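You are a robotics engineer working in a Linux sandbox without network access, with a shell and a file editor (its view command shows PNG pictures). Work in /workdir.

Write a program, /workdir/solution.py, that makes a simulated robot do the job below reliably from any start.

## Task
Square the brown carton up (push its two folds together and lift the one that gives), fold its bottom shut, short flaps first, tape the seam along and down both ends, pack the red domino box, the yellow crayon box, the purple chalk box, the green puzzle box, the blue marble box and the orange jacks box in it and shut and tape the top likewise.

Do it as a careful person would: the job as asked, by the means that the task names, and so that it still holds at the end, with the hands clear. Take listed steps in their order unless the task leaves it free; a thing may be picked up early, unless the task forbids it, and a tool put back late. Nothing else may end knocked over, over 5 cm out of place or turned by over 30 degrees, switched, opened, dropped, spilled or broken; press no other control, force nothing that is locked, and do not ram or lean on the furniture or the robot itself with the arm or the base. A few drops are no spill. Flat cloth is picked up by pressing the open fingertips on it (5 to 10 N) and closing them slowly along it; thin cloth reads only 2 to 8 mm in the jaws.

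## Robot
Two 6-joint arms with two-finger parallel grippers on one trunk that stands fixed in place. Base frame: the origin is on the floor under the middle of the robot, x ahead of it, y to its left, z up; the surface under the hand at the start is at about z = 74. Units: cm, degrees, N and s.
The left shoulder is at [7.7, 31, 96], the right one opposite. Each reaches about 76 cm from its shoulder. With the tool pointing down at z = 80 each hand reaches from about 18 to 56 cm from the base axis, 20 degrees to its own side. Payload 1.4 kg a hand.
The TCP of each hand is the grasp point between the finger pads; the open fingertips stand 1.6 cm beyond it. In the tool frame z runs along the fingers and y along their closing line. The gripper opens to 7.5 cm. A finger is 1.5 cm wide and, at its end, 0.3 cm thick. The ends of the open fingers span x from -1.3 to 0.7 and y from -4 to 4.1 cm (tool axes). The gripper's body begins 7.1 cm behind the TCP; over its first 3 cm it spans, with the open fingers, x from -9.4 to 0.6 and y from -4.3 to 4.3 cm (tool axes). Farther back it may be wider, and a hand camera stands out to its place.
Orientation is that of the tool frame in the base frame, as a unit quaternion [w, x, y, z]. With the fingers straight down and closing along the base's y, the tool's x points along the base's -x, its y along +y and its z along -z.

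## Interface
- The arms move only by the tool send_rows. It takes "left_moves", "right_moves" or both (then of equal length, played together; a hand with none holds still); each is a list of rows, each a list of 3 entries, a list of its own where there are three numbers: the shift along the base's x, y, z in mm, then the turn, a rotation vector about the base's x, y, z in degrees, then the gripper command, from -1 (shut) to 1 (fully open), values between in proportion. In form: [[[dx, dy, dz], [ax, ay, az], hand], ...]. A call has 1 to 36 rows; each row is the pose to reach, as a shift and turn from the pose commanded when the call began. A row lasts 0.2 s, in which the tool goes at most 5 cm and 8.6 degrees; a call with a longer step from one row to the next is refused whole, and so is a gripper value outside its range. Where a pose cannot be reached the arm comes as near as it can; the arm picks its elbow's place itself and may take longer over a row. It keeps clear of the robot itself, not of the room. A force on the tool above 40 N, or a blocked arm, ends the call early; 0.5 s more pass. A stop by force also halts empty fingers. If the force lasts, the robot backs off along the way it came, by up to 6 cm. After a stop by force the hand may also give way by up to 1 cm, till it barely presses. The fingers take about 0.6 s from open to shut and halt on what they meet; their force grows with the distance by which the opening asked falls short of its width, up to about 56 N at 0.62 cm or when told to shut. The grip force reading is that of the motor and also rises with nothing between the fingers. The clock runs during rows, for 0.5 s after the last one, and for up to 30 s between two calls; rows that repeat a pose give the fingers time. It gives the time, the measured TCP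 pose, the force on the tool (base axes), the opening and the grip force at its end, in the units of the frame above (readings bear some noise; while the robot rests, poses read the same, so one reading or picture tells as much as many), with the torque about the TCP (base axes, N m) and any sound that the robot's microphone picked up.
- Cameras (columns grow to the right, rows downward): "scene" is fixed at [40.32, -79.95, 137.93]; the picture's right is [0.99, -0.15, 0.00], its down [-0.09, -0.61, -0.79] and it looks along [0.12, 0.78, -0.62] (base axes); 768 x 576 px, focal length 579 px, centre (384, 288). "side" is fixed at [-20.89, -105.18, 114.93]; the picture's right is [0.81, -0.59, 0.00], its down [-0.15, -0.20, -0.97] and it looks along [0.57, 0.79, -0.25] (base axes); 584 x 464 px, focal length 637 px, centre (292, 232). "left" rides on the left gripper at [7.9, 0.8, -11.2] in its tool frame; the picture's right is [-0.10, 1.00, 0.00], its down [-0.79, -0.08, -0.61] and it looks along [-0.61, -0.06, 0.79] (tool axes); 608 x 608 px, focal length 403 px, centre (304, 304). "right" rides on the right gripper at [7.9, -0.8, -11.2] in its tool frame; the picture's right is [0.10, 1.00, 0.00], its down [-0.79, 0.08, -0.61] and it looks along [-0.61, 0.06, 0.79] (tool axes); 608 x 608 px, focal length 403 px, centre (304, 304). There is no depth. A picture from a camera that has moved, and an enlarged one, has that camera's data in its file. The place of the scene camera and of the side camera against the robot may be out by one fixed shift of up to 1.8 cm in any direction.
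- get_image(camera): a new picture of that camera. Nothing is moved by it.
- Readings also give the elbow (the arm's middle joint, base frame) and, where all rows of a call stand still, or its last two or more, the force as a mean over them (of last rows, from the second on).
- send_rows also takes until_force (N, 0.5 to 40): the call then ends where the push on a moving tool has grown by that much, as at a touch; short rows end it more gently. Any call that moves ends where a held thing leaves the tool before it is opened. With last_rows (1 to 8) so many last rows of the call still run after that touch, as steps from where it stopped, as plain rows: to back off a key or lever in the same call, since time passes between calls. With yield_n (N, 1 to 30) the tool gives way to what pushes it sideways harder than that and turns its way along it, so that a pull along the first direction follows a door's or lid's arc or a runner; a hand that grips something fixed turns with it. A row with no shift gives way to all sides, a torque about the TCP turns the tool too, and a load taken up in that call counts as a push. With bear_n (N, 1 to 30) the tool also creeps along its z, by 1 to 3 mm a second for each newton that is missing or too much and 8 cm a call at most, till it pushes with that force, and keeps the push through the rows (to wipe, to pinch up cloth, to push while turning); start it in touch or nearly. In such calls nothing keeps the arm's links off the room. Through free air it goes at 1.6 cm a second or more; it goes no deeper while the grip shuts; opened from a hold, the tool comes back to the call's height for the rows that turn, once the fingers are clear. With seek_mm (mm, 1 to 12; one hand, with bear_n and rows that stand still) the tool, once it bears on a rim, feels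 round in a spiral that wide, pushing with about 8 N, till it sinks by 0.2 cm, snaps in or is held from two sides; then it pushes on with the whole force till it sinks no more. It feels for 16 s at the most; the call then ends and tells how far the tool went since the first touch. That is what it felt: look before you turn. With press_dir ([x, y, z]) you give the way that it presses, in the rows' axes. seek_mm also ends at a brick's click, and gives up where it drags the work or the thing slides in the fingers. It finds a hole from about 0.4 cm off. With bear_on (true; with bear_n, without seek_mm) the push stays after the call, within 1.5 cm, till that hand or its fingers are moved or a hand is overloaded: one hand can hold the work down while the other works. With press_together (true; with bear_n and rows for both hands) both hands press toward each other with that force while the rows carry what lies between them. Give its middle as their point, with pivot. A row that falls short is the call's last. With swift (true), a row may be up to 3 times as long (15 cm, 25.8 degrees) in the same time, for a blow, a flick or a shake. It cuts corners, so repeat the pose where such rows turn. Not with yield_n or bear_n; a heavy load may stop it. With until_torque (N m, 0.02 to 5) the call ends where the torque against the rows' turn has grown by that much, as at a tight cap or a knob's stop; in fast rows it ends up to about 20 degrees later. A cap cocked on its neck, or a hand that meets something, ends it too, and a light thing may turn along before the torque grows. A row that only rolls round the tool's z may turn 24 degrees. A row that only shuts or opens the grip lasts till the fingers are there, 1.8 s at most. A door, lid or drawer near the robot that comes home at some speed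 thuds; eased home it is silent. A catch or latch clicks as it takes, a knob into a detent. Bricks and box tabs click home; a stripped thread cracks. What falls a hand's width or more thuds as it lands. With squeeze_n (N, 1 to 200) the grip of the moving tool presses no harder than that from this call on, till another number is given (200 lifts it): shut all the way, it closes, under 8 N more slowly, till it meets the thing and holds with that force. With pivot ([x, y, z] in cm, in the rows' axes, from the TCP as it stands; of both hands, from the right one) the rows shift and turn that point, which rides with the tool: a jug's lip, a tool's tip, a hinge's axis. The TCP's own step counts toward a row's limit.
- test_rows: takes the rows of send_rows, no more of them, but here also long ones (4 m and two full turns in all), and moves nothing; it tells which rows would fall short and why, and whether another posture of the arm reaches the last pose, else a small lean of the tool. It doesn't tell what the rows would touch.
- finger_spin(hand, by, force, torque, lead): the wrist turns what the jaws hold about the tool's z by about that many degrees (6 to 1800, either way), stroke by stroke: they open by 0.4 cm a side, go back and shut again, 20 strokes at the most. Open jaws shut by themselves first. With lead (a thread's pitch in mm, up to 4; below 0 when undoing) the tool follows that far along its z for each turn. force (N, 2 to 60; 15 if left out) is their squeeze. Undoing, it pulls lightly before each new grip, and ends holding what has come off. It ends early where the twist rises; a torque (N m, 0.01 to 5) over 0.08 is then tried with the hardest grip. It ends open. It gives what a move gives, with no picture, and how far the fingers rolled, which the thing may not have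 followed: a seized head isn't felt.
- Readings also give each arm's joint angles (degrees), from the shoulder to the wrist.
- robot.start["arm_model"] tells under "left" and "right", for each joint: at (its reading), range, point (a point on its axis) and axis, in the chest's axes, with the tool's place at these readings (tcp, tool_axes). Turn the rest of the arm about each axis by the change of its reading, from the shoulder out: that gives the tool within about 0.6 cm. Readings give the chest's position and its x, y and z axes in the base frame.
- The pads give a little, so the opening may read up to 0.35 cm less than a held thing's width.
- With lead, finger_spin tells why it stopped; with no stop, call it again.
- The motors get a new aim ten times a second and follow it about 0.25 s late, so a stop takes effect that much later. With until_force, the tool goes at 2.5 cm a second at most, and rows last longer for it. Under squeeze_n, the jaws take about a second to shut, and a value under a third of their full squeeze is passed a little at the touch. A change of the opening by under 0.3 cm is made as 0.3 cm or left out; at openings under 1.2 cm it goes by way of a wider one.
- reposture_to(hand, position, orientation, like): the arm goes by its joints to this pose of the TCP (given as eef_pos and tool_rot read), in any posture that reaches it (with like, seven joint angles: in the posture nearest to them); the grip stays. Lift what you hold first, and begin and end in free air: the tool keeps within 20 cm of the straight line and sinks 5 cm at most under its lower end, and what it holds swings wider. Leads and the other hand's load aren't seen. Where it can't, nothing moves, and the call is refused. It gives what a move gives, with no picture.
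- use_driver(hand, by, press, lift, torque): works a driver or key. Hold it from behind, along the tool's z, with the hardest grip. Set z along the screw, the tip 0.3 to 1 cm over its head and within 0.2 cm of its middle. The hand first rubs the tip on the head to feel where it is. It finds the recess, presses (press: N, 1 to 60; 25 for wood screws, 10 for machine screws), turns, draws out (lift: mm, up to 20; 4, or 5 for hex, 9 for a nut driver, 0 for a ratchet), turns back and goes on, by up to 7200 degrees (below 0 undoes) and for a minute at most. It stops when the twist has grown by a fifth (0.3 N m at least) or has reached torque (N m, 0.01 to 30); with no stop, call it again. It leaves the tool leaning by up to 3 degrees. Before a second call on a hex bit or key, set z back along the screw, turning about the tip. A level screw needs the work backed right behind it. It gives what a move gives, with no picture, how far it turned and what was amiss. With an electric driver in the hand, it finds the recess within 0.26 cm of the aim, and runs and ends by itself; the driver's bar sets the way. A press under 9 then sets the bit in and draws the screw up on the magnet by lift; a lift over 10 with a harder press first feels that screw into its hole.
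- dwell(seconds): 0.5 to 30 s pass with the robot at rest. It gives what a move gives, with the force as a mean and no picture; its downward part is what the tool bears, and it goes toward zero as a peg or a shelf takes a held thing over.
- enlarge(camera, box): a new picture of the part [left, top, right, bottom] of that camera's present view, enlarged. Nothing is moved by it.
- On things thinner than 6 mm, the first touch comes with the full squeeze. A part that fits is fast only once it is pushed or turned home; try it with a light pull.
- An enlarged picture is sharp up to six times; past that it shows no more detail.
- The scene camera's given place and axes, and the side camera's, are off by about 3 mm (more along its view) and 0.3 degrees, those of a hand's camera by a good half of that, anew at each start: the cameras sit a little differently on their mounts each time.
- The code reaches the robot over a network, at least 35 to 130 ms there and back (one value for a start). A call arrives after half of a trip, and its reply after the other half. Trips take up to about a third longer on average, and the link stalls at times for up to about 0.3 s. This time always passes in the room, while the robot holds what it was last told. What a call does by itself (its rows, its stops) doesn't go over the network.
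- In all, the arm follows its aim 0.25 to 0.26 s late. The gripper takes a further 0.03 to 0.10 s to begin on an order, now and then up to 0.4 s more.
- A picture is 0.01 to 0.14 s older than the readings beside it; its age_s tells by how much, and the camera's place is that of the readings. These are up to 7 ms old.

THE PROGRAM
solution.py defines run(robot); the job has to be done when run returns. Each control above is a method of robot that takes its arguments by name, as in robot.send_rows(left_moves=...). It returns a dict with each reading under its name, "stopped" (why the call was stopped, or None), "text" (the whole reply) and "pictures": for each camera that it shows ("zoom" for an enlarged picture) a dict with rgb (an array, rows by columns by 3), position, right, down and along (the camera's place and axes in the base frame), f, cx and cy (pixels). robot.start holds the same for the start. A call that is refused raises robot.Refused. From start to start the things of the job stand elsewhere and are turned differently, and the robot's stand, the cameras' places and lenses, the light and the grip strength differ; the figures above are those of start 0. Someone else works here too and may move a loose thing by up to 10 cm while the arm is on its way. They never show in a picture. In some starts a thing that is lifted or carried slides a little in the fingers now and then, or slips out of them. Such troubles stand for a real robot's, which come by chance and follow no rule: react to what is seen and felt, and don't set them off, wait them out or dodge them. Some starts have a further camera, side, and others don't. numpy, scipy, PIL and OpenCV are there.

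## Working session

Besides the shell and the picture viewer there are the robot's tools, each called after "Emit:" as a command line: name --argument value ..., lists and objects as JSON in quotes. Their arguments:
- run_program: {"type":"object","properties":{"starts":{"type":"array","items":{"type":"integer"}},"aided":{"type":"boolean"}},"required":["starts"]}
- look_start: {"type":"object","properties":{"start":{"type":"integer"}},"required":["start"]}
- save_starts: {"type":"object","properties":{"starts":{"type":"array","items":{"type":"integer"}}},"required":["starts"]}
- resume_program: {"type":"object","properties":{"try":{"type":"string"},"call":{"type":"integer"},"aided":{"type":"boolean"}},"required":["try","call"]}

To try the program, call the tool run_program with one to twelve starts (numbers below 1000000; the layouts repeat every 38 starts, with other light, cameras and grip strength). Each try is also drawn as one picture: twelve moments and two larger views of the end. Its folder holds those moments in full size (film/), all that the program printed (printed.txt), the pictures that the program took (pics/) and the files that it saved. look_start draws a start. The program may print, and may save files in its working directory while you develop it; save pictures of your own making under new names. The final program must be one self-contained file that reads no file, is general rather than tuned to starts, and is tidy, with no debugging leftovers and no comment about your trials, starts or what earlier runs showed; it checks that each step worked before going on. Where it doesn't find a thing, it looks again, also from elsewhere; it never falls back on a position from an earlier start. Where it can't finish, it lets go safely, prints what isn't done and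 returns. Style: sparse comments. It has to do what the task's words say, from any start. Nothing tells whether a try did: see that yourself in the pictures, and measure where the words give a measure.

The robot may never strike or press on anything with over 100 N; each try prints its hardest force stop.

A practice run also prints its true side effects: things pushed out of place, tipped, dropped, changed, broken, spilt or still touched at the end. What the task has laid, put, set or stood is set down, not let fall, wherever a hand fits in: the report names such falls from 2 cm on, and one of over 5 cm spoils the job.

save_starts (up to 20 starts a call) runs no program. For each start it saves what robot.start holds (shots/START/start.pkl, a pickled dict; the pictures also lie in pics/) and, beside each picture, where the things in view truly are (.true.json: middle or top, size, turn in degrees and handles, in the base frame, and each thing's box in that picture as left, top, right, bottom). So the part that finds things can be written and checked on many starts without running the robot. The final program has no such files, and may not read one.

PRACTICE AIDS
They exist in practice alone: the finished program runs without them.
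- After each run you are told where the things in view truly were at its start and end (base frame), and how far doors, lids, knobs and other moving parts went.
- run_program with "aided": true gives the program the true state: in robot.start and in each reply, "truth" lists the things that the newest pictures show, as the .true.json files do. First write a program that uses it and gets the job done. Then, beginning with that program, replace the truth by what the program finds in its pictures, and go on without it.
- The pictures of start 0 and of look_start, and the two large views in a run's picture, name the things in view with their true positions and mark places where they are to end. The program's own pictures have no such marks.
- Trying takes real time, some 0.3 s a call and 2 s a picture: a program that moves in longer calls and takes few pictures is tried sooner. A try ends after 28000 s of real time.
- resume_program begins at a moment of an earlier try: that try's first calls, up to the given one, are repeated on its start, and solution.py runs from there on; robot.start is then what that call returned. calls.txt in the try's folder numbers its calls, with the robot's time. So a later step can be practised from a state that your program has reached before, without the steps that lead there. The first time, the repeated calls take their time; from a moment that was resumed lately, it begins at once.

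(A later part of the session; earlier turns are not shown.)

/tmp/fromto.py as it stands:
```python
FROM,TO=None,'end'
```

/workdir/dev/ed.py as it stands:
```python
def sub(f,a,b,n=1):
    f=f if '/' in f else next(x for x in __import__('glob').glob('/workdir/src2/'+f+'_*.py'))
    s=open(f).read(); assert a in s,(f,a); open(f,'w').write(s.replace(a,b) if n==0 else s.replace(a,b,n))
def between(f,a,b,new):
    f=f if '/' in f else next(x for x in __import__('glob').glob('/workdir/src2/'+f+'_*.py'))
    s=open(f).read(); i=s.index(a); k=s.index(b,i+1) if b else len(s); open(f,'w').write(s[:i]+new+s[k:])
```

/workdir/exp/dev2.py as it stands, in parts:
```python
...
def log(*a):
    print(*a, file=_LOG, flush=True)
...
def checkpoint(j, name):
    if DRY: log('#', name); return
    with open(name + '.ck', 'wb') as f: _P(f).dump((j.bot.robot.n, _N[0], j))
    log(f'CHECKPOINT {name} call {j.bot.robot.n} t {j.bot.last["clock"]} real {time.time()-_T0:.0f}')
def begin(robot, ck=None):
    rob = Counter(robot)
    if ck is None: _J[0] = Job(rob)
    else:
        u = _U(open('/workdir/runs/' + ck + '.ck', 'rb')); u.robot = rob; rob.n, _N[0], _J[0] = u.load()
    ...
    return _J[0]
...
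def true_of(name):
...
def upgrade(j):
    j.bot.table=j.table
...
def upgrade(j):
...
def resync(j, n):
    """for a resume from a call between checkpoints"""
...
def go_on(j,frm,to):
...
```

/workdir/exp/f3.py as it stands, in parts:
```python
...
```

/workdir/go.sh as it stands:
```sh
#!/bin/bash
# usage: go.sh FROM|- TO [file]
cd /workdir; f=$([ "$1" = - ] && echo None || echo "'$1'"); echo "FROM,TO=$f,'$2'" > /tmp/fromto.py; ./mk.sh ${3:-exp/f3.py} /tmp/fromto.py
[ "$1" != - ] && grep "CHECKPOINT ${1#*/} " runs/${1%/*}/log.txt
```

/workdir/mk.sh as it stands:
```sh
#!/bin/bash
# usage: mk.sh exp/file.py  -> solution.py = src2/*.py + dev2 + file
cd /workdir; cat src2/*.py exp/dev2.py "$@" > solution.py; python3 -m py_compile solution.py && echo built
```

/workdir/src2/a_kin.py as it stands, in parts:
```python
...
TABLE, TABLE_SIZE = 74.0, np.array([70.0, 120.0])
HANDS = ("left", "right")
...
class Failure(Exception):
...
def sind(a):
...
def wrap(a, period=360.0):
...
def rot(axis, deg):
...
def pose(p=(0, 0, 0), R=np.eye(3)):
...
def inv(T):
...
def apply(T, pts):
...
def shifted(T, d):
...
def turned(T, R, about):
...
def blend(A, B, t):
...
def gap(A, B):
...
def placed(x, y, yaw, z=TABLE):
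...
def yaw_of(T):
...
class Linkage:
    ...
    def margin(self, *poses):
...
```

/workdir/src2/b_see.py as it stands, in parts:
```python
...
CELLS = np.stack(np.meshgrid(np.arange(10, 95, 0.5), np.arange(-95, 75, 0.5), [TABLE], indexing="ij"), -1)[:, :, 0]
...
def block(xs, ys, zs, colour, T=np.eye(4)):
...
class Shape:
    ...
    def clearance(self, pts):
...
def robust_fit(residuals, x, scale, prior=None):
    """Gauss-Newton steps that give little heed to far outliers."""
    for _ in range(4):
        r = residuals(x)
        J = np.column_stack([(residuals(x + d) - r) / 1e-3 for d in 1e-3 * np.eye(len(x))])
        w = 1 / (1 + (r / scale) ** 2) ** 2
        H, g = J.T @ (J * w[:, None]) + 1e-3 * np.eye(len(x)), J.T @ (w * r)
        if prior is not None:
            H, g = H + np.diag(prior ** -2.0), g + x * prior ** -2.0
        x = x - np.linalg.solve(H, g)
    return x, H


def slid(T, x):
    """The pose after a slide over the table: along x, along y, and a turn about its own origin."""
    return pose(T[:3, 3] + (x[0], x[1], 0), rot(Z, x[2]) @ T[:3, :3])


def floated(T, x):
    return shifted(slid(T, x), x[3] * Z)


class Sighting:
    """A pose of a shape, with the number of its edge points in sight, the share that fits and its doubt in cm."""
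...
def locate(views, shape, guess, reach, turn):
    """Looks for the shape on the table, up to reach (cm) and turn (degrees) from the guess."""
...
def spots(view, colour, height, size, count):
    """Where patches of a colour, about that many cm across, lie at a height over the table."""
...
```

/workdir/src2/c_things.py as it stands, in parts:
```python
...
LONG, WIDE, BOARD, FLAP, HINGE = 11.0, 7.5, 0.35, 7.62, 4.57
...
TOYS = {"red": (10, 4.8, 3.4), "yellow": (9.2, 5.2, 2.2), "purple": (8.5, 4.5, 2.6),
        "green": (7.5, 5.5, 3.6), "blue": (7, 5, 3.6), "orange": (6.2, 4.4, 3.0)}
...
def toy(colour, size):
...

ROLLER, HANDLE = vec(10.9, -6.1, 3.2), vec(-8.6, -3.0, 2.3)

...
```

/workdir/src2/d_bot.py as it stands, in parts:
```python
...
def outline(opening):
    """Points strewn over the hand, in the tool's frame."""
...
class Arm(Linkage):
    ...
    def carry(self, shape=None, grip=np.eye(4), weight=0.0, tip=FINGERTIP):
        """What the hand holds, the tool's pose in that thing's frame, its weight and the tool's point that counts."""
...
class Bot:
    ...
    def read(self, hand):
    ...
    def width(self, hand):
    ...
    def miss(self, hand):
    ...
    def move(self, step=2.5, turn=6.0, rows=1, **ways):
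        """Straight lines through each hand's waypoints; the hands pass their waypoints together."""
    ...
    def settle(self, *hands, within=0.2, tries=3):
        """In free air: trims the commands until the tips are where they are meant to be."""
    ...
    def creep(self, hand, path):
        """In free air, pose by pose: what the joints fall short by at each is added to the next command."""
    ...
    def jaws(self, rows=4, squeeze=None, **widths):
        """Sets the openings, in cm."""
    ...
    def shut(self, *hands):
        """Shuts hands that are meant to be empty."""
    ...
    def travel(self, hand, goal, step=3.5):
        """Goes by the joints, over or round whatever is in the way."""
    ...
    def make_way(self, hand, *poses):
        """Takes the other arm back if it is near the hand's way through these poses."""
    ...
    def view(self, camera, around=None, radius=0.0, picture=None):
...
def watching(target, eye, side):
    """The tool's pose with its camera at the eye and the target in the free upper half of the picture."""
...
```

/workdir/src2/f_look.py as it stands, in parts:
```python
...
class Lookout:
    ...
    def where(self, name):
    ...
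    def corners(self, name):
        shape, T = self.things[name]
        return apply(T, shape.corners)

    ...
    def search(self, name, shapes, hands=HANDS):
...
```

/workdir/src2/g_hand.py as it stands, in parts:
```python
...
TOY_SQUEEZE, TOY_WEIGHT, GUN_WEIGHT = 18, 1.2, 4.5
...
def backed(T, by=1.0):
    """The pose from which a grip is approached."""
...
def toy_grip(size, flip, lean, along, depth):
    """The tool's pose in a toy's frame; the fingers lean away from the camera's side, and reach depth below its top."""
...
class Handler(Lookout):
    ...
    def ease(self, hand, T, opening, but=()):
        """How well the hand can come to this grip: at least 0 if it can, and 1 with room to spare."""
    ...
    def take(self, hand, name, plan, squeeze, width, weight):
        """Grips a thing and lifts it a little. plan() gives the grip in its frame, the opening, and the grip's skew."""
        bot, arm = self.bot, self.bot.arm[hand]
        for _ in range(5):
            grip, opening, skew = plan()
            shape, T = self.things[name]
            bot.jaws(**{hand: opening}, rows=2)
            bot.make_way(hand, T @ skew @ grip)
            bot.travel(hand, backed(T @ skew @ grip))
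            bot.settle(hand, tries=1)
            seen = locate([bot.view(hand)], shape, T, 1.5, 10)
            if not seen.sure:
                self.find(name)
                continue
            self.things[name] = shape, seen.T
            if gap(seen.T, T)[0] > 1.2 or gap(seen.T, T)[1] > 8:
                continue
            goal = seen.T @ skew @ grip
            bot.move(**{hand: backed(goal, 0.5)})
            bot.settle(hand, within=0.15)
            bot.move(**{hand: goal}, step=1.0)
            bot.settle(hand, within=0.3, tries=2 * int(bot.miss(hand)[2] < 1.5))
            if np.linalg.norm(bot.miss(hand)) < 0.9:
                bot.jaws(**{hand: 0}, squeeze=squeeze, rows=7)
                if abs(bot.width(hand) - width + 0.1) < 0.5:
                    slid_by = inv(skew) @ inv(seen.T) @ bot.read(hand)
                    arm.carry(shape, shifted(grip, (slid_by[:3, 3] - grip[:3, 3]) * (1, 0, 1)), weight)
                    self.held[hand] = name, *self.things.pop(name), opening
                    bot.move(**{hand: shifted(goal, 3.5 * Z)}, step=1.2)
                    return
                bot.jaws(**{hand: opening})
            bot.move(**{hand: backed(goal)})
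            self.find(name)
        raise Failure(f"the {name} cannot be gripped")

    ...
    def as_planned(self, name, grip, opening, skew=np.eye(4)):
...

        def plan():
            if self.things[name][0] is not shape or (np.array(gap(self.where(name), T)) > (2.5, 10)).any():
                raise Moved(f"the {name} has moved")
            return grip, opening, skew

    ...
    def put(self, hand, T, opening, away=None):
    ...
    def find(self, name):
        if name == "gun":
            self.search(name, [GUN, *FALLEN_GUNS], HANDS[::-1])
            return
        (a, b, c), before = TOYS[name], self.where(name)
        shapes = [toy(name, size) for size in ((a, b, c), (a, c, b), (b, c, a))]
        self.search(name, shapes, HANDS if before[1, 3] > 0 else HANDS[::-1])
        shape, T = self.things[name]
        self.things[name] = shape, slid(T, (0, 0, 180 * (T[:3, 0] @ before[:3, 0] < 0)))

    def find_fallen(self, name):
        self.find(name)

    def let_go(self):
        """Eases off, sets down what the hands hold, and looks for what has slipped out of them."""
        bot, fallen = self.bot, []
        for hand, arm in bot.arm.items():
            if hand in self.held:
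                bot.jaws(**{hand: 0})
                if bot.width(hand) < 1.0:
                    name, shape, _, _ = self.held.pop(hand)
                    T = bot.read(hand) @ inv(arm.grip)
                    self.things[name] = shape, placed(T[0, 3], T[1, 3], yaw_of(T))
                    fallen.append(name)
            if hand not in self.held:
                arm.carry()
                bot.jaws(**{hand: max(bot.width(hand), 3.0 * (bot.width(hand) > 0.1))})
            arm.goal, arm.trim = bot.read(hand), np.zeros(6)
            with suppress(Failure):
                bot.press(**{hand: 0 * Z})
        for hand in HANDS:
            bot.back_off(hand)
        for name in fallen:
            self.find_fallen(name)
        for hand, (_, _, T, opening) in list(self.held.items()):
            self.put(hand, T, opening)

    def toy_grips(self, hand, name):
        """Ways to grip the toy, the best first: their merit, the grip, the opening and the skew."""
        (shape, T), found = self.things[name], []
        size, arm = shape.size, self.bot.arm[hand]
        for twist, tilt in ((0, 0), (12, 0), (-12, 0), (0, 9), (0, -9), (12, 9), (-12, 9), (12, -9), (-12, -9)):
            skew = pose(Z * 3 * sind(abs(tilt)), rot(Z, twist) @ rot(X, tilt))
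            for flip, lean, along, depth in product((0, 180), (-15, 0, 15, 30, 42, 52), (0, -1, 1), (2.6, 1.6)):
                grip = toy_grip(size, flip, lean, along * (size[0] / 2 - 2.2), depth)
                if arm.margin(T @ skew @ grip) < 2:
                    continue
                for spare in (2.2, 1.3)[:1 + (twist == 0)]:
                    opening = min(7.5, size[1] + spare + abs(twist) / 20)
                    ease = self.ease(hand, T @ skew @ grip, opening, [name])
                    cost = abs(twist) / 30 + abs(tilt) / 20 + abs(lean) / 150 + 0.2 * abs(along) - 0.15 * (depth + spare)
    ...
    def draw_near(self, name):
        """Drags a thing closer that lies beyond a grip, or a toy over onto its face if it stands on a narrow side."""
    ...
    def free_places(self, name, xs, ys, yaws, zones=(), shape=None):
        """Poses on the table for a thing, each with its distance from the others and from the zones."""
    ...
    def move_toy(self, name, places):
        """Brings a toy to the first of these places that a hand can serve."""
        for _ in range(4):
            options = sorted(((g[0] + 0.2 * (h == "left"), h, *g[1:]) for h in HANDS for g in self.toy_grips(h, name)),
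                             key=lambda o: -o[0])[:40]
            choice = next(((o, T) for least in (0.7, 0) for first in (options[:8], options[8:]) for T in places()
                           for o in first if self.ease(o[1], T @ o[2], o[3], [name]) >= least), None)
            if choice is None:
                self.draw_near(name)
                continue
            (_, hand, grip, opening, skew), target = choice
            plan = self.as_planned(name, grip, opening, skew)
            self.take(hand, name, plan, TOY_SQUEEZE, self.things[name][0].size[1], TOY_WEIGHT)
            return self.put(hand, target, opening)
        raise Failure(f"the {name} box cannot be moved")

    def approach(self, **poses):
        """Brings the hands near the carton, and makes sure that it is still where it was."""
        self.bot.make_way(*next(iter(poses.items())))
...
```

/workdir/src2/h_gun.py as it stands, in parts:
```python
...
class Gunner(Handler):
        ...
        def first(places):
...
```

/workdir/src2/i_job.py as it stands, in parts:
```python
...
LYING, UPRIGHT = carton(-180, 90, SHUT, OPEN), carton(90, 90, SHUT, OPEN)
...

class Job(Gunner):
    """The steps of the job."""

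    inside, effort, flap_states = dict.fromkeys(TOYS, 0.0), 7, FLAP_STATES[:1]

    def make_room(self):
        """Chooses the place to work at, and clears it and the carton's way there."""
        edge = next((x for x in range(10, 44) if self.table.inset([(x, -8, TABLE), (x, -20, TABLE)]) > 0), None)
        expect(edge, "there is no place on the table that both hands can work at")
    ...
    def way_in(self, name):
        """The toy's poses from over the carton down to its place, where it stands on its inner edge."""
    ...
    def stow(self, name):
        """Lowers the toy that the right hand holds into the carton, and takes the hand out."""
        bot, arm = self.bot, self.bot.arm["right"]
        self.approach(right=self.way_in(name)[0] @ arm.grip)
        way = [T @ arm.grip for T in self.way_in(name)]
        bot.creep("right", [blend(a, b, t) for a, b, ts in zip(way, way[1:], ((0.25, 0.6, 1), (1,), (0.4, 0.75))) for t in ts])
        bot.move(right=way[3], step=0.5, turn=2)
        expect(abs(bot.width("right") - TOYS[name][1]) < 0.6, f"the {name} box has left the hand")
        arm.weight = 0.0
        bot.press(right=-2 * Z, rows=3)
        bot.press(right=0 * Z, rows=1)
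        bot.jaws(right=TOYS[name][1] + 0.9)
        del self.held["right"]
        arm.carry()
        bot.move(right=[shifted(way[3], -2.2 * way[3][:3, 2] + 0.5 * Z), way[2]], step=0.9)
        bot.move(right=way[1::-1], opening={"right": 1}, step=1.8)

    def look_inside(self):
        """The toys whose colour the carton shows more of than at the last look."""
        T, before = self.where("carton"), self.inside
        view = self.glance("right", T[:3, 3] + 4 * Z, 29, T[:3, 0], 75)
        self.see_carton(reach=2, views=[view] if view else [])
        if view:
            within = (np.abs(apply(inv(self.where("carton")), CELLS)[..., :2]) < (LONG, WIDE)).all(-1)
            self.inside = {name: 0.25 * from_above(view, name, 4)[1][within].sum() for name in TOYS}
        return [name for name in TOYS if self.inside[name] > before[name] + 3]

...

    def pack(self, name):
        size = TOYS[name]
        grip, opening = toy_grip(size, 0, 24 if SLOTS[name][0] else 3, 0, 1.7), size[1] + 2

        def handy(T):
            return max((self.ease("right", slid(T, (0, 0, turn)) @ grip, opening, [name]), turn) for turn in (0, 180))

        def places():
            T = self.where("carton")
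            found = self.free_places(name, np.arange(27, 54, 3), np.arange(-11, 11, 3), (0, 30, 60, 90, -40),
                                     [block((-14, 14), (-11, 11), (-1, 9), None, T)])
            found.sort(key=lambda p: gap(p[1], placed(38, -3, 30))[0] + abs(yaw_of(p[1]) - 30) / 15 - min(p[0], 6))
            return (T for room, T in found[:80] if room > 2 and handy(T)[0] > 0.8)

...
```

View /workdir/pics/a.png

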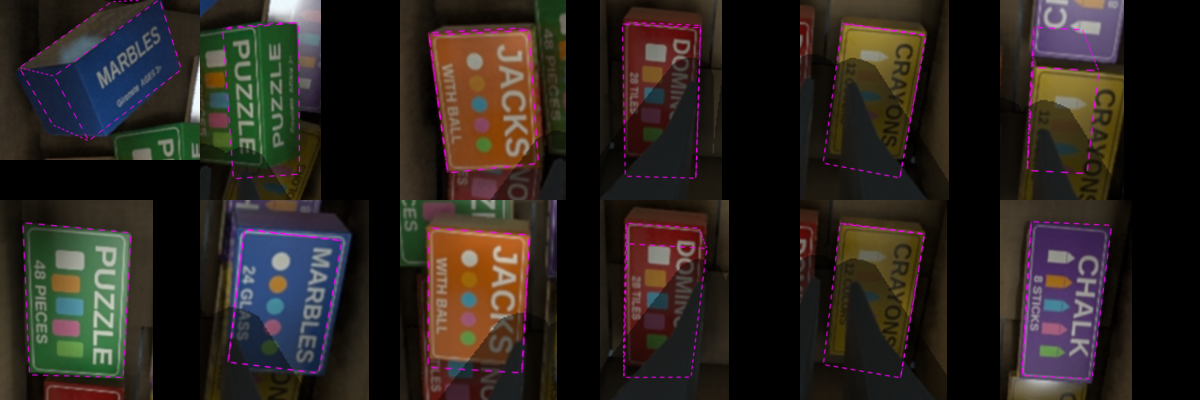

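```bash
cd /workdir; cat > /tmp/e.py <<'EOF'
exec(open('dev/ed.py').read())
sub('c','''ROLLER, HANDLE =''','''def toy_sides(colour):
    """The toy lying flat, on its side and on its end."""
    a, b, c = TOYS[colour]
    return [toy(colour, size) for size in ((a, b, c), (a, c, b), (b, c, a))]


ROLLER, HANDLE =''')
between('g','        (a, b, c), before = TOYS[name]','        shape, T = self.things[name]\n        self.things[name] = shape, slid','''        before = self.where(name)
        self.search(name, toy_sides(name), HANDS if before[1, 3] > 0 else HANDS[::-1])
''')
between('g','        for _ in range(5):\n            grip, opening, skew = plan()','            bot.move(**{hand: backed(goal, 0.5)})','''        for _ in range(4):
            grip, opening, skew = plan()
            shape, T = self.things[name]
            bot.jaws(**{hand: opening}, rows=2)
            bot.make_way(hand, T @ skew @ grip)
            bot.travel(hand, backed(T @ skew @ grip))
            bot.settle(hand, tries=1)
            views = [bot.view(hand)]
            seen = locate(views, shape, T, 1.5, 10)
            # far out, the hand's height is not known well
            seen = max(seen, Sighting(views, shape, seen.T, move=floated, doubt=(3, 3, 30, 0.4)),
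                       key=lambda s: s.share + 0.08 * (s is seen))
            if not seen.sure:
                self.find(name)
                continue
            self.things[name] = shape, placed(*seen.T[:2, 3], yaw_of(seen.T))
            if gap(self.where(name), T)[0] > 1.2 or gap(seen.T, T)[1] > 8:
                continue
            goal = seen.T @ skew @ grip
''')
sub('g','raise Failure(f"the {name} cannot be gripped")','raise Missed(f"the {name} cannot be gripped")')
sub('g','''            self.take(hand, name, plan, TOY_SQUEEZE, self.things[name][0].size[1], TOY_WEIGHT)
            return self.put(hand, target, opening)
''','''            try:
                self.take(hand, name, plan, TOY_SQUEEZE, self.things[name][0].size[1], TOY_WEIGHT)
                return self.put(hand, target, opening)
            except Missed:
                self.draw_near(name)
''')
between('i','        bot.move(right=[shifted(way[3], -2.2','    def look_inside','''        short = max(0.0, bot.miss("right")[2] - 0.7) * Z
        bot.move(right=[shifted(way[3], short - 2.2 * way[3][:3, 2] + 0.5 * Z), shifted(way[2], short)], step=0.9)
        bot.move(right=[shifted(way[1], short), way[0]], opening={"right": 1}, step=1.8)

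''')
between('i','    def find_fallen','    def pack','''    def find_fallen(self, name):
        shape, T = self.things["carton"]
        if name in TOYS and shape is UPRIGHT and gap(T, self.where(name))[0] < 16:
            before = self.inside
            if name in self.look_inside():
                del self.things[name]
                for attempt in range(3):
                    if self.fish_out(name, attempt):
                        self.inside = before
                        break
                return
        self.find(name)

    def see_inside(self, name):
        """Finds a toy that has fallen into the carton, where it may lie askew on others."""
        bot, C, views, found = self.bot, self.where("carton"), [], []
        target = apply(C, 4 * Z)

        def spot(view, height):
            return next((p for p in spots(view, name, height, 4, 4) if UPRIGHT.around(apply(inv(C), p))), None)

        bot.shut("right")
        for eye in ((7, 0, 33), (-2, 3, 33), (-2, -3, 33)):
            bot.travel("right", watching(target, apply(C, eye), C[:3, 0]))
            views.append(bot.view("right"))
            if spot(views[-1], 5) is not None:
                target = spot(views[-1], 5) + 4 * Z
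        for shape, level, yaw in product(toy_sides(name), (0.7, 3.7), (0, 90)):
            T = locate(views, shape, shifted(placed(*target[:2], yaw), level * Z), 3, 45).T
            found += [Sighting(views, shape, turned(T, rot(T[:3, 0], roll), apply(T, shape.size[2] * Z)),
                               (0.8, 0.8, 0.5, 0.3, 0.2), nudged, (2, 2, 1.5, 10, 10, 20)) for roll in (0, -22, 22)]
        return max(found, key=lambda s: s.evidence)

    def fish_out(self, name, attempt):
        """Takes a fallen toy out of the carton again, and lays it on the table. Tells whether it could."""
        bot, arm, seen = self.bot, self.bot.arm["right"], self.see_inside(name)
        C, size, options = self.where("carton"), seen.shape.size, []
        opening = min(7.5, size[1] + 1.7)
        for flip, lean, twist, tilt in product((0, 180), (0, 12, 24, 36), (0, 15, -15, 30, -30), (0, 11, -11, 22, -22)):
            grip = toy_grip(size, flip, lean, 0, 1.9)
            goal = seen.T @ pose(Z * 2 * sind(abs(tilt)), rot(Z, twist) @ rot(X, tilt)) @ grip
            middle = (C[:3, 3] - goal[:3, 3]) * (1, 1, 0)
            way = [shifted(goal, t * middle + up * Z) for t, up in ((0.7, TABLE + 23 - goal[2, 3]), (0.25, 7), (0.05, 3), (0, 0))]
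            room = min(UPRIGHT.clearance(apply(inv(C) @ T, outline(opening))).min() for T in way)
            if room > -0.3 and goal[2, 2] < -0.7 and arm.margin(*way) > 3:
                options.append((min(room, 0.8) - abs(twist) / 40 - abs(tilt) / 40 - lean / 200, grip, way))
        if not seen.fair or len(options) <= attempt:
            return False
        _, grip, way = sorted(options, key=lambda o: -o[0])[attempt]
        place = next((T for T in self.handy_places(name, seen.shape) if self.ease("right", T @ grip, opening) > 0.3), None)
        if place is None:
            return False
        bot.jaws(right=opening)
        bot.travel("right", way[0])
        bot.creep("right", [blend(way[0], way[1], 0.5), *way[1:3]])
        bot.move(right=way[3], step=0.6)
        bot.jaws(right=0, squeeze=TOY_SQUEEZE, rows=7)
        if abs(bot.width("right") - size[1]) < 0.7:
            arm.carry(seen.shape, shifted(grip, np.clip(bot.miss("right")[2], 0, 1.2) * Z), TOY_WEIGHT)
            self.held["right"] = name, seen.shape, place, opening
        else:
            bot.jaws(right=opening)
        bot.move(right=way[2::-1], step=1.2)
        if "right" in self.held:
            self.put("right", place, opening)
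        return name in self.things

    def handy_places(self, name, shape):
        """Free places beside the carton, the best for the right hand first."""
        found = self.free_places(name, np.arange(27, 54, 3), np.arange(-11, 11, 3), (0, 30, 60, 90, -40, 180, 210),
                                 [block((-14, 14), (-11, 11), (-1, 9), None, self.where("carton"))], shape)
        found.sort(key=lambda p: gap(p[1], placed(38, -3, 30))[0] + abs(wrap(yaw_of(p[1]) - 30, 180)) / 15 - min(p[0], 6))
        return [T for room, T in found[:110] if room > 2]

''')
between('i','''        def places():
            T = self.where("carton")''','        def plan():','''        def places():
            return (T for T in self.handy_places(name, self.things[name][0]) if handy(T)[0] > 0.8)

''')
sub('i','if UPRIGHT.around(apply(inv(C), p))), None)','if over_carton(C, p)), None)')
sub('i','''            within = (np.abs(apply(inv(self.where("carton")), CELLS)[..., :2]) < (LONG, WIDE)).all(-1)
''','''            within = over_carton(self.where("carton"), CELLS)
''')
sub('i','''class Job(Gunner):''','''def over_carton(T, pts):
    return (np.abs(apply(inv(T), pts)[..., :2]) < (LONG, WIDE)).all(-1)


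class Job(Gunner):''')
EOF
python3 /tmp/e.py; sed -n 1,60p src2/a_kin.py
```

```text
import re
from contextlib import suppress
from functools import lru_cache
from itertools import product

import cv2
import numpy as np
from scipy import ndimage
from scipy.optimize import least_squares
from scipy.signal import fftconvolve
from scipy.spatial.transform import Rotation

# ---------------------------------------------------------------- geometry

X, Y, Z = np.eye(3)
TABLE, TABLE_SIZE = 74.0, np.array([70.0, 120.0])
HANDS = ("left", "right")
OTHER = {"left": "right", "right": "left"}
DOWN = np.diag([-1.0, 1.0, -1.0])
Q_LOW = np.array([-148.0, -88, 2, -88, 2, -118])
Q_HIGH = np.array([173.0, 118, 167, 88, 178, 118])
UPPER, FORE, FORE_BEND, WRIST = 26.4, 25.224, 13.76, 7.4
TCP_FROM_WRIST = np.array([4.4, 0, 16.63])
STIFFNESS = np.array([80.0, 80, 80, 10, 10, 10])  # N m/rad
STICTION = np.array([0.3, 1.2, 0.7, 0.9, 1.1, 1.0])  # degrees
FINGERTIP = np.array([0, 0, 1.6])


class Failure(Exception):
    pass


class Moved(Failure):
    pass


def expect(condition, complaint):
    if not condition:
        raise Failure(complaint)


def vec(*a):
    return np.array(a, float)


def unit(v):
    return np.asarray(v, float) / (np.linalg.norm(v) + 1e-12)


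def sind(a):
    return np.sin(np.radians(a))


def cosd(a):
    return np.cos(np.radians(a))


def atand(y, x):
    return np.degrees(np.arctan2(y, x))
```

```bash
cd /workdir; cat > /tmp/e.py <<'EOF'
exec(open('dev/ed.py').read())
sub('a','''def expect(condition''','''class Missed(Failure):
    pass


def expect(condition''')
between('i','    def find_fallen','    def see_inside','''    def find_fallen(self, name):
        (shape, T), before = self.things["carton"], self.inside
        if name in TOYS and shape is UPRIGHT and gap(T, self.where(name))[0] < 16 and name in self.look_inside():
            del self.things[name]
            self.inside = before
            any(self.fish_out(name, attempt) for attempt in range(3))
        else:
            self.find(name)

''')
EOF
python3 /tmp/e.py; cat >> exp/dev2.py <<'EOF'
_si=Job.see_inside
def _see_inside(self,name):
    s=_si(self,name); t=true_of(name); m=apply(s.T,s.shape.size[2]/2*Z)
    log('  inside',name,s.shape.size,s.count,'sh%.2f sc%.2f'%(s.share,s.score),s.fair,apply(inv(self.where('carton')),m),'tilt %.0f'%np.degrees(np.arccos(s.T[2,2])),t and ((m-t['centre']).round(1),round(wrap(yaw_of(s.T)-t['yaw'],180)),t['tilt'],self.bot.robot.n-t['n'])); return s
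Job.see_inside=_see_inside
EOF
cat > exp/x1.py <<'EOF'
def main(robot):
    j=upgrade(begin(robot,FROM)); b=j.bot; resync(j,793)
    j.things['green']=j.things['green'][0],placed(40.4,-27.3,-90)
    j.find_fallen('green'); checkpoint(j,'fished')
    go_on(j,'purple','orange')
EOF
./go.sh 120_start45/purple half exp/x1.py
```

```text
built
CHECKPOINT purple call 758 t 1143.3 real 955
```

Emit:
resume_program --try "120_start45" --call 793 --aided true

```text
start 45: the program ran to its end; ended at 1255 s after 34 calls; force stops 0; side effects: post puzzle was dropped, not set down; picture: runs/121_start45/film.png
truly, at the start (base frame, cm): brown carton middle [56.5, -11.6, 74.2], turned -147.0 degrees; red domino box middle [37.0, 0.8, 75.7], turned 1.0 degrees; brown carton inside top [54.3, -8.3, 81.8], turned -147.0 degrees; yellow crayon box middle [53.9, 12.4, 75.1], turned -168.0 degrees; purple chalk box middle [67.9, 22.2, 75.3], turned 113.0 degrees; green puzzle box middle [47.9, 23.7, 75.8], turned -121.0 degrees; blue marble box middle [39.6, 9.9, 75.8], turned 96.0 degrees; orange jacks box middle [57.4, 28.9, 75.5], turned 114.0 degrees; brown carton back bottom flap middle [39.4, -12.9, 75.1], turned to 0.0 degrees (shut 90.0, open 0.0); brown carton right bottom flap middle [36.7, -15.1, 74.4], turned to -0.0 degrees (shut 90.0, open 0.0); brown carton back wall middle [44.0, -19.9, 75.1], turned to 178.0 degrees (shut 90.0, open 0.0); brown carton front bottom flap middle [51.9, -4.6, 74.2], turned to 0.0 degrees (shut 90.0, open 0.0); brown carton left bottom flap middle [55.0, -3.0, 74.8], turned to 0.0 degrees (shut 90.0, open 0.0); brown carton back top flap middle [48.6, -26.9, 75.1], turned to 0.0 degrees (shut 90.0, open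 0.0); brown carton left wall middle [59.4, -9.7, 74.8], turned to 2.0 degrees (shut 90.0, open 0.0); brown carton front top flap middle [61.1, -18.6, 74.2], turned to 0.0 degrees (shut 90.0, open 0.0)
truly, at the end (base frame, cm): brown carton middle [32.5, -25.5, 78.7], turned 90.0 degrees; red domino box middle [43.7, -20.9, 76.4], turned 90.0 degrees; yellow crayon box middle [36.8, -20.7, 75.8], turned -90.0 degrees; purple chalk box middle [37.6, -30.1, 76.0], turned -90.0 degrees; green puzzle box middle [38.9, -26.1, 79.6], turned 85.0 degrees; blue marble box middle [39.6, 9.9, 75.8], turned 96.0 degrees; orange jacks box middle [57.4, 28.9, 75.5], turned 114.0 degrees; brown carton front top flap middle [32.5, -25.5, 87.1], turned to 0.2 degrees (shut 90.0, open 0.0); brown carton left top flap middle [40.2, -36.8, 86.7], turned to 0.0 degrees (shut 90.0, open 0.0); brown carton back top flap middle [47.7, -25.7, 87.1], turned to 1.7 degrees (shut 90.0, open 0.0); brown carton right top flap middle [40.1, -14.3, 86.7], turned to -1.5 degrees (shut 90.0, open 0.0); brown carton left wall middle [40.2, -36.8, 78.7], turned to 90.6 degrees (shut 90.0, open 0.0); brown carton back wall middle [47.9, -25.7, 78.7], turned to 89.4 degrees (shut 90.0, open 0.0); brown carton left bottom flap middle [40.2, -33.0, 74.6], turned to 89.8 degrees (shut 90.0, open 0.0); brown carton front bottom flap middle [36.3, -25.5, 74.2], turned to 90.1 degrees (shut 90.0, open 0.0); brown carton right wall middle [40.2, -14.4, 78.7], turned to 90.6 degrees (shut 90.0, open 0.0)
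truly, parts that move: brown carton back bottom flap turns from 90 (shut) to 0 (open) degrees: 0 at the start, -1.8 to 90.3 on the way, 90.1 at the end; brown carton right bottom flap turns from 90 (shut) to 0 (open) degrees: -0 at the start, -0 to 124.5 on the way, 89.8 at the end; brown carton back wall turns from 90 (shut) to 0 (open) degrees: 178 at the start, 45 to 178 on the way, 89.4 at the end; brown carton front bottom flap turns from 90 (shut) to 0 (open) degrees: 0 at the start, -1.5 to 90.3 on the way, 90.1 at the end; brown carton left bottom flap turns from 90 (shut) to 0 (open) degrees: 0 at the start, 0 to 124.3 on the way, 89.8 at the end; brown carton back top flap turns from 90 (shut) to 0 (open) degrees: 0 at the start, -1.6 to 15.4 on the way, 1.7 at the end; brown carton left wall turns from 90 (shut) to 0 (open) degrees: 2 at the start, 2 to 135 on the way, 90.6 at the end; brown carton front top flap turns from 90 (shut) to 0 (open) degrees: 0 at the start, -3 to 1.6 on the way, 0.2 at the end
```

```bash
cd /workdir; cut -c1-400 runs/121_start45/log.txt; cut -c1-150 runs/121_start45/trace.txt
```

```text
  found green  (39.0,-27.3,79) ([38.9, -26.1, 79.6], 85.0, 8)
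CHECKPOINT fished call 803 t 1226.7 real 922
  !! FAIL pack:2559>draw_near:1487 the green is out of reach
  see g:2830>recover:2578 (40.0,-25.2,-87)->(40.3,-25.6,-90) r90 w90 n369 sh0.86 sc0.51 v1 | [32.5, -25.5, 78.7] yaw 90.0 tilt 90 wall 90.6 fbf=90 lbf=90
  !! FAIL pack:2559>draw_near:1487 the green is out of reach
  see g:2830>recover:2578 (40.3,-25.6,-90)->(40.3,-25.7,-90) r90 w90 n368 sh0.84 sc0.50 v1 | [32.5, -25.5, 78.7] yaw 90.0 tilt 90 wall 90.6 fbf=90 lbf=90
  !! FAIL pack:2559>draw_near:1487 the green is out of reach
  see g:2830>recover:2578 (40.3,-25.7,-90)->(40.3,-25.7,-90) r90 w90 n368 sh0.82 sc0.51 v1 | [32.5, -25.5, 78.7] yaw 90.0 tilt 90 wall 90.6 fbf=90 lbf=90
  !! FAIL pack:2559>draw_near:1487 the green is out of reach
  see g:2830>recover:2578 (40.3,-25.7,-90)->(40.3,-25.7,-90) r90 w90 n369 sh0.82 sc0.51 v1 | [32.5, -25.5, 78.7] yaw 90.0 tilt 90 wall 90.6 fbf=90 lbf=90
  !! FAIL pack:2559>draw_near:1487 the green is out of reach
ABORT Failure('the green is out of reach') [('main', 2854), ('go_on', 2816), ('_persisting', 2836), ('persist', 2603), ('g', 2830), ('<lambda>', 2618), ('pack', 2559), ('draw_near', 1487), ('expect', 43)]
  TRUE abort [32.5, -25.5, 78.7] yaw 90.0 tilt 90 wall 90.6 fbf=90 lbf=90
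794 shut:869>jaws:864 l [ 33.5  22.8 100.2] e[-0.   0.1  0. ] r0 w0.0 r [ 40.6 -27.3  96.5] e[ 0.1 -0.   0.1] r0 w0.0
796 stand_back:960>travel:933 l [ 22.9  19.9 100.4] e[-0.2 -0.1  0. ] r0 w0.0
799 stand_back:960>travel:933 l [ 22.9  19.9 100.4] e[-0.2 -0.1  0. ] r0 w0.0
801 glance:1133>travel:933 r [ 37.5 -27.4  92.9] e[ 0.   0.1 -0.1] r0 w0.0
804 let_go:1419>jaws:864 l [ 22.8  19.9 100.3] e[-0.2 -0.   0. ] r1 w0.0
805 recover:2568>let_go:1422 l [ 22.8  19.9 100.3] e[-0.  -0.1 -0. ] r0 w0.0
806 let_go:1419>jaws:864 r [ 37.6 -27.4  93. ] e[ 0.1  0.1 -0. ] r0 w0.0
807 recover:2568>let_go:1422 r [ 37.6 -27.3  92.9] e[ 0.   0.2 -0. ] r0 w0.0
808 stand_back:960>travel:933 l [ 23.   39.3 100.1] e[-0.1  0.1 -0.3] r1 w0.0
809 stand_back:960>travel:933 r [ 34.6 -30.1 100.7] e[ 0.1 -0.   0.3] r0 w0.0
811 let_go:1419>jaws:864 l [ 23.   39.3 100. ] e[-0.1  0.1 -0.3] r1 w0.0
812 recover:2568>let_go:1422 l [23.  39.4 99.9] e[-0.   0.  -0.1] r1 w0.0
813 let_go:1419>jaws:864 r [ 34.6 -30.1 100.7] e[ 0.1 -0.   0.3] r0 w0.0
814 recover:2568>let_go:1422 r [ 34.7 -30.1 100.8] e[ 0.1 -0.   0.1] r0 w0.0
816 let_go:1419>jaws:864 l [22.9 39.3 99.9] e[-0. -0. -0.] r0 w0.0
817 recover:2568>let_go:1422 l [22.9 39.3 99.7] e[-0.  -0.1 -0.2] r0 w0.0
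818 let_go:1419>jaws:864 r [ 34.7 -30.1 100.9] e[ 0.  -0.   0.1] r0 w0.0
819 recover:2568>let_go:1422 r [ 34.8 -30.2 101. ] e[ 0.1 -0.1  0.2] r0 w0.0
821 let_go:1419>jaws:864 l [22.9 39.3 99.7] e[-0. -0. -0.] r0 w0.0
822 recover:2568>let_go:1422 l [22.9 39.3 99.6] e[-0.  -0.  -0.1] r0 w0.0
823 let_go:1419>jaws:864 r [ 34.8 -30.2 101.1] e[ 0. -0.  0.] r0 w0.0
824 recover:2568>let_go:1422 r [ 34.9 -30.2 101.2] e[ 0.  -0.   0.1] r0 w0.0
```

```bash
cd /workdir; cat > /tmp/e.py <<'EOF'
exec(open('dev/ed.py').read())
between('i','    def find_fallen','    def see_inside','''    def find_fallen(self, name):
        (shape, T), before = self.things["carton"], self.inside
        near = name in TOYS and shape is UPRIGHT and gap(T, self.where(name))[0] < 22
        if not (near and name in self.look_inside()):
            self.find(name)
            if not (near and over_carton(T, self.where(name)[:3, 3])):
                return
        del self.things[name]
        self.inside = before
        for attempt in range(3):
            if self.fish_out(name, attempt):
                return

''')
EOF
python3 /tmp/e.py; sed -i "s/    j.things\['green'\]=/    j.things['carton']=UPRIGHT,j.where('carton'); j.things['green']=/" exp/x1.py
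./go.sh 120_start45/purple half exp/x1.py
```

```text
built
CHECKPOINT purple call 758 t 1143.3 real 955
```

Emit:
resume_program --try "120_start45" --call 793 --aided true

```text
start 45: the program ran to its end; ended at 1518 s after 175 calls; force stops 0; side effects: none; picture: runs/122_start45/film.png
truly, at the start (base frame, cm): brown carton middle [56.5, -11.6, 74.2], turned -147.0 degrees; red domino box middle [37.0, 0.8, 75.7], turned 1.0 degrees; brown carton inside top [54.3, -8.3, 81.8], turned -147.0 degrees; yellow crayon box middle [53.9, 12.4, 75.1], turned -168.0 degrees; purple chalk box middle [67.9, 22.2, 75.3], turned 113.0 degrees; green puzzle box middle [47.9, 23.7, 75.8], turned -121.0 degrees; blue marble box middle [39.6, 9.9, 75.8], turned 96.0 degrees; orange jacks box middle [57.4, 28.9, 75.5], turned 114.0 degrees; brown carton back bottom flap middle [39.4, -12.9, 75.1], turned to 0.0 degrees (shut 90.0, open 0.0); brown carton right bottom flap middle [36.7, -15.1, 74.4], turned to -0.0 degrees (shut 90.0, open 0.0); brown carton back wall middle [44.0, -19.9, 75.1], turned to 178.0 degrees (shut 90.0, open 0.0); brown carton front bottom flap middle [51.9, -4.6, 74.2], turned to 0.0 degrees (shut 90.0, open 0.0); brown carton left bottom flap middle [55.0, -3.0, 74.8], turned to 0.0 degrees (shut 90.0, open 0.0); brown carton back top flap middle [48.6, -26.9, 75.1], turned to 0.0 degrees (shut 90.0, open 0.0); brown carton left wall middle [59.4, -9.7, 74.8], turned to 2.0 degrees (shut 90.0, open 0.0); brown carton front top flap middle [61.1, -18.6, 74.2], turned to 0.0 degrees (shut 90.0, open 0.0)
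truly, at the end (base frame, cm): brown carton middle [32.4, -25.5, 78.7], turned 91.0 degrees; red domino box middle [43.6, -20.8, 76.4], turned 90.0 degrees; brown carton inside top [40.1, -25.5, 74.8], turned 91.0 degrees; yellow crayon box middle [36.7, -20.7, 75.8], turned -90.0 degrees; purple chalk box middle [37.6, -30.0, 76.1], turned -90.0 degrees; green puzzle box middle [42.8, -30.1, 76.5], turned 89.0 degrees; blue marble box middle [36.5, -25.0, 78.9], turned -86.0 degrees; orange jacks box middle [43.5, -25.1, 79.7], turned 91.0 degrees; brown carton front top flap middle [32.3, -25.5, 87.1], turned to -1.5 degrees (shut 90.0, open 0.0); brown carton back top flap middle [47.7, -25.6, 87.1], turned to 1.7 degrees (shut 90.0, open 0.0); brown carton left top flap middle [40.2, -36.7, 86.7], turned to 0.0 degrees (shut 90.0, open 0.0); brown carton right top flap middle [40.0, -14.3, 86.7], turned to -1.4 degrees (shut 90.0, open 0.0); brown carton back wall middle [47.8, -25.6, 78.7], turned to 89.4 degrees (shut 90.0, open 0.0); brown carton left wall middle [40.2, -36.7, 78.7], turned to 90.6 degrees (shut 90.0, open 0.0); brown carton right wall middle [40.0, -14.4, 78.7], turned to 90.6 degrees (shut 90.0, open 0.0); brown carton front bottom flap middle [36.2, -25.5, 74.2], turned to 90.0 degrees (shut 90.0, open 0.0)
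truly, parts that move: brown carton back bottom flap turns from 90 (shut) to 0 (open) degrees: 0 at the start, 0 to 90.1 on the way, 90 at the end; brown carton right bottom flap turns from 90 (shut) to 0 (open) degrees: -0 at the start, -0 to 89.8 on the way, 89.7 at the end; brown carton back wall turns from 90 (shut) to 0 (open) degrees: 178 at the start, 89.4 to 178 on the way, 89.4 at the end; brown carton front bottom flap turns from 90 (shut) to 0 (open) degrees: 0 at the start, 0 to 90.1 on the way, 90 at the end; brown carton left bottom flap turns from 90 (shut) to 0 (open) degrees: 0 at the start, 0 to 89.8 on the way, 89.7 at the end; brown carton back top flap turns from 90 (shut) to 0 (open) degrees: 0 at the start, 0 to 1.7 on the way, 1.7 at the end; brown carton left wall turns from 90 (shut) to 0 (open) degrees: 2 at the start, 2 to 90.6 on the way, 90.6 at the end; brown carton front top flap turns from 90 (shut) to 0 (open) degrees: 0 at the start, -1.5 to 0.2 on the way, -1.5 at the end
```

```bash
cd /workdir; cut -c1-200 runs/122_start45/log.txt; head -40 runs/122_start45/trace.txt | cut -c1-120
```

```text
  see find_fallen:2469>look_inside:2460 (40.0,-25.2,-87)->(40.0,-25.5,-89) r90 w90 n245 sh0.67 sc0.17 v3 | [32.5, -25.5, 78.7] yaw 90.0 tilt 90 wall 90.6 bbf=90 fbf=90
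  inside green (7.5, 5.5, 3.6) 187 sh0.86 sc0.48 True [ 0.78 -2.18  3.89] tilt 14 (array([-1. , -0.2, -1.7]), -3, 8, 0)
CHECKPOINT fished call 827 t 1273.6 real 47
  !! STOP stow:2449>jaws:864 row 1 (row 1: the arm can't take that pose from this posture; short by 0.0 cm and 3.0 degrees)
  see pack:2568>look_inside:2460 (40.0,-25.5,-89)->(39.9,-25.3,-87) r90 w90 n218 sh0.55 sc0.21 v3 | [32.4, -25.5, 78.7] yaw 91.0 tilt 90 wall 90.6 bbf=90 fbf=90
  TOY green [4.4 3.1 4.2] 8 32
CHECKPOINT green call 863 t 1326.8 real 95
  see pack:2568>look_inside:2460 (39.9,-25.3,-87)->(39.9,-25.5,-88) r90 w90 n230 sh0.62 sc0.22 v3 | [32.4, -25.5, 78.7] yaw 91.0 tilt 90 wall 90.6 fbf=90
  TOY blue [-0.6 -3.3  4.9] 2 3
CHECKPOINT blue call 915 t 1417.4 real 171
  see pack:2568>look_inside:2460 (39.9,-25.5,-88)->(39.8,-25.2,-89) r90 w90 n224 sh0.61 sc0.19 v3 | [32.4, -25.5, 78.7] yaw 91.0 tilt 90 wall 90.6 fbf=90
  TOY orange [-0.   3.7  5.7] 0 2
CHECKPOINT orange call 968 t 1517.5 real 247
795 glance:1133>travel:933 r [ 40.3 -26.9  92.1] e[ 0.2 -0.  -0.1] r1 w0.0
801 shut:869>jaws:864 r [ 40.3 -26.9  92.1] e[ 0.2 -0.  -0.1] r0 w0.0
802 see_inside:2489>travel:933 r [ 40.1 -27.1  93. ] e[ 0.  -0.2 -0. ] r0 w0.0
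805 see_inside:2489>travel:933 r [ 40.  -21.9  92.2] e[ 0.1  0.2 -0.1] r0 w0.0
808 see_inside:2489>travel:933 r [ 37.  -24.   91.8] e[ 0.1  0.  -0.1] r1 w0.0
811 fish_out:2518>jaws:864 r [ 37.  -24.   91.7] e[ 0.1 -0.  -0.2] r0 w7.15
812 fish_out:2519>travel:933 r [ 39.4 -25.5  95.4] e[0.1 0.1 0. ] r0 w7.15
813 find_fallen:2476>fish_out:2520 r [ 38.8 -25.7  90.3] e[ 0.1  0.1 -0. ] r0 w7.15
814 find_fallen:2476>fish_out:2520 r [ 38.3 -25.8  85.3] e[0.1 0.1 0.1] r0 w7.15
815 find_fallen:2476>fish_out:2520 r [ 37.6 -25.9  81.1] e[-0.1  0.  -0.1] r0 w7.15
816 find_fallen:2476>fish_out:2521 r [ 37.7 -26.   78.3] e[-0.  -0.   0.1] r0 w7.15
817 fish_out:2522>jaws:864 r [ 37.6 -26.1  78.2] e[-0.  -0.1  0. ] r0 w5.8
818 find_fallen:2476>fish_out:2528 r [ 39.2 -25.8  95.6] e[-0.1 -0.2  0.2] r1 w5.74
819 put:1390>travel:933 r [38.8 -2.2 80.4] e[ 0.1 -0.   0.2] r0 w5.74
820 put:1391>release:1363 r [38.9 -2.1 77.5] e[0.2 0.  0.3] r1 w5.74
821 release:1364>settle:838 r [38.6 -2.1 77. ] e[-0.2  0.  -0.2] r1 w5.74
822 release:1364>settle:838 r [38.6 -2.2 77. ] e[-0.1 -0.  -0.2] r0 w5.74
823 put:1391>release:1365 r [38.8 -2.  75.9] e[0.1 0.1 0.2] r0 w5.74
824 put:1391>release:1367 r [38.6 -2.2 75.2] e[-0.1 -0.1 -0.5] r1 w5.72 p[-0. -0. -1.]
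825 put:1391>release:1368 r [38.6 -2.2 75.2] e[-0.2 -0.1 -0.5] r1 w5.72
826 release:1369>jaws:864 r [38.6 -2.2 75.2] e[-0.1 -0.1 -0.5] r0 w7.24
827 fish_out:2530>put:1392 r [38.8 -2.2 83.4] e[ 0.1 -0.  -0.3] r0 w7.24
828 take:1326>jaws:864 r [38.8 -2.2 83.6] e[ 0.1 -0.1 -0.1] r0 w7.51
829 take:1328>travel:933 r [37.8 -2.9 83.8] e[ 0.2 -0.2 -0.1] r0 w7.51
830 take:1329>settle:838 r [37.6 -2.8 83.9] e[-0. -0. -0.] r0 w7.51
833 pack:2566>take:1342 r [38.6 -1.8 80.2] e[-0.   0.2  0.2] r1 w7.51
834 take:1343>settle:838 r [38.7 -1.7 80.2] e[0.  0.3 0.1] r1 w7.51
835 take:1343>settle:838 r [38.7 -1.9 80.1] e[0.1 0.1 0.1] r0 w7.51
836 take:1343>settle:838 r [38.7 -1.9 80.1] e[0.1 0.1 0.1] r0 w7.51
837 pack:2566>take:1344 r [39.3 -1.7 76.2] e[-0.  -0.1 -0. ] r0 w7.51
838 take:1347>jaws:864 r [39.4 -1.7 76.1] e[ 0.1 -0.1 -0.1] r0 w5.36
839 pack:2566>take:1352 r [39.8 -1.4 79.9] e[0.5 0.2 0.3] r1 w5.36
840 approach:1528>travel:933 r [ 40.3 -27.4  95.3] e[ 0.2 -0.  -0.3] r0 w5.36
844 pack:2567>stow:2443 r [ 40.2 -28.   92.8] e[ 0.1 -0.  -0.2] r0 w5.36
845 pack:2567>stow:2443 r [ 40.2 -28.8  89.5] e[ 0.1 -0.1  0.2] r0 w5.36
846 pack:2567>stow:2443 r [ 40.1 -29.6  85.1] e[-0.  0.  0.] r0 w5.36
847 pack:2567>stow:2443 r [ 41.7 -29.8  82.1] e[-0.2  0.2  0.4] r1 w5.36
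848 pack:2567>stow:2443 r [ 42.5 -30.   80. ] e[-0.   0.1 -0.1] r1 w5.36
849 pack:2567>stow:2443 r [ 42.9 -30.7  79.3] e[-0.2 -0.5  0.6] r1 w5.36
850 pack:2567>stow:2444 r [ 44.1 -30.8  78.5] e[ 0.7 -0.5  0.9] r2 w5.36
```

```bash
cd /workdir; cat > exp/x1.py <<'EOF'
_stow=Job.stow; _done=set(); _rng=np.random.default_rng(1)
def stow(self,name):
    if name in _done: return _stow(self,name)
    _done.add(name); b=self.bot; T=self.way_in(name)[0]@b.arm['right'].grip
    b.travel('right',turned(shifted(T,_rng.uniform((-2,-2,0),(2,4,2))),rot(Z,_rng.uniform(-12,12)),T[:3,3])); b.jaws(right=7.5)
    raise Failure('test drop')
Job.stow=stow
def main(robot):
    j=upgrade(begin(robot,FROM)); b=j.bot
    j.things['carton']=UPRIGHT,j.where('carton')
    go_on(j,'upright','orange')
EOF
./go.sh 120_start47/upright half exp/x1.py
```

```text
built
CHECKPOINT upright call 629 t 940.1 real 800
```

Emit:
resume_program --try "120_start47" --call 629 --aided true

```text
start 47: the program ran to its end; ended at 2434 s after 800 calls; force stops 0; side effects: post jacks was dropped, not set down; post crayons was dropped, not set down; picture: runs/123_start47/film.png
truly, at the start (base frame, cm): brown carton middle [48.2, -12.2, 74.2], turned -53.0 degrees; red domino box middle [52.5, 27.1, 75.7], turned 47.0 degrees; brown carton inside top [45.0, -14.6, 81.8], turned -53.0 degrees; yellow crayon box middle [38.6, 11.5, 75.1], turned -11.0 degrees; purple chalk box middle [58.5, 10.4, 75.3], turned -74.0 degrees; green puzzle box middle [68.7, 21.5, 75.8], turned 58.0 degrees; blue marble box middle [46.6, 37.4, 75.8], turned -7.0 degrees; orange jacks box middle [68.9, 33.3, 75.5], turned 161.0 degrees; brown carton left bottom flap middle [39.7, -14.2, 74.8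], turned to 0.0 degrees (shut 90.0, open 0.0); brown carton front bottom flap middle [41.5, -17.3, 74.2], turned to 0.0 degrees (shut 90.0, open 0.0); brown carton left wall middle [46.1, -9.4, 74.8], turned to 2.0 degrees (shut 90.0, open 0.0); brown carton left top flap middle [52.4, -4.6, 74.8], turned to 0.0 degrees (shut 90.0, open 0.0); pink gift tray middle [50.0, 67.8, 76.5], turned -90.0 degrees; brown carton front top flap middle [54.9, -7.1, 74.2], turned to 0.0 degrees (shut 90.0, open 0.0); brown carton back bottom flap middle [50.6, -29.2, 75.1], turned to 0.0 degrees (shut 90.0, open 0.0); brown carton back wall middle [57.3, -24.1, 75.1], turned to 178.0 degrees (shut 90.0, open 0.0)
truly, at the end (base frame, cm): brown carton middle [36.2, -27.1, 78.8], turned 95.0 degrees; red domino box middle [48.5, -21.1, 76.4], turned -85.0 degrees; brown carton inside top [43.9, -26.4, 74.8], turned 95.0 degrees; yellow crayon box middle [40.5, -24.6, 75.7], turned 96.0 degrees; purple chalk box middle [40.8, -33.3, 77.0], turned 96.0 degrees; green puzzle box middle [48.9, -30.4, 76.6], turned 95.0 degrees; blue marble box middle [40.5, -26.0, 79.8], turned -84.0 degrees; orange jacks box middle [49.7, -24.7, 80.3], turned 95.0 degrees; brown carton front top flap middle [36.2, -27.1, 87.1], turned to -1.3 degrees (shut 90.0, open 0.0); brown carton right top flap middle [42.9, -15.2, 86.7], turned to -0.3 degrees (shut 90.0, open 0.0); brown carton left top flap middle [44.9, -37.6, 86.7], turned to -1.2 degrees (shut 90.0, open 0.0); brown carton right wall middle [42.9, -15.3, 78.7], turned to 90.0 degrees (shut 90.0, open 0.0); brown carton front bottom flap middle [40.0, -26.8, 74.2], turned to 89.9 degrees (shut 90.0, open 0.0); brown carton back top flap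 middle [51.7, -25.7, 87.1], turned to -1.5 degrees (shut 90.0, open 0.0); brown carton left wall middle [44.9, -37.5, 78.7], turned to 90.0 degrees (shut 90.0, open 0.0); brown carton right bottom flap middle [43.2, -19.1, 74.6], turned to 89.7 degrees (shut 90.0, open 0.0)
truly, parts that move: brown carton left bottom flap turns from 90 (shut) to 0 (open) degrees: 0 at the start, 0 to 125 on the way, 89.7 at the end; brown carton front bottom flap turns from 90 (shut) to 0 (open) degrees: 0 at the start, -1.5 to 90.3 on the way, 89.9 at the end; brown carton left wall turns from 90 (shut) to 0 (open) degrees: 2 at the start, 2 to 135 on the way, 90 at the end; brown carton left top flap turns from 90 (shut) to 0 (open) degrees: 0 at the start, -3.6 to 0 on the way, -1.2 at the end; brown carton front top flap turns from 90 (shut) to 0 (open) degrees: 0 at the start, -13.4 to 1.9 on the way, -1.3 at the end; brown carton back bottom flap turns from 90 (shut) to 0 (open) degrees: 0 at the start, -0.2 to 90.3 on the way, 89.9 at the end; brown carton back wall turns from 90 (shut) to 0 (open) degrees: 178 at the start, 45 to 178 on the way, 90 at the end; brown carton right bottom flap turns from 90 (shut) to 0 (open) degrees: -0 at the start, -0 to 124.6 on the way, 89.7 at the end
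```

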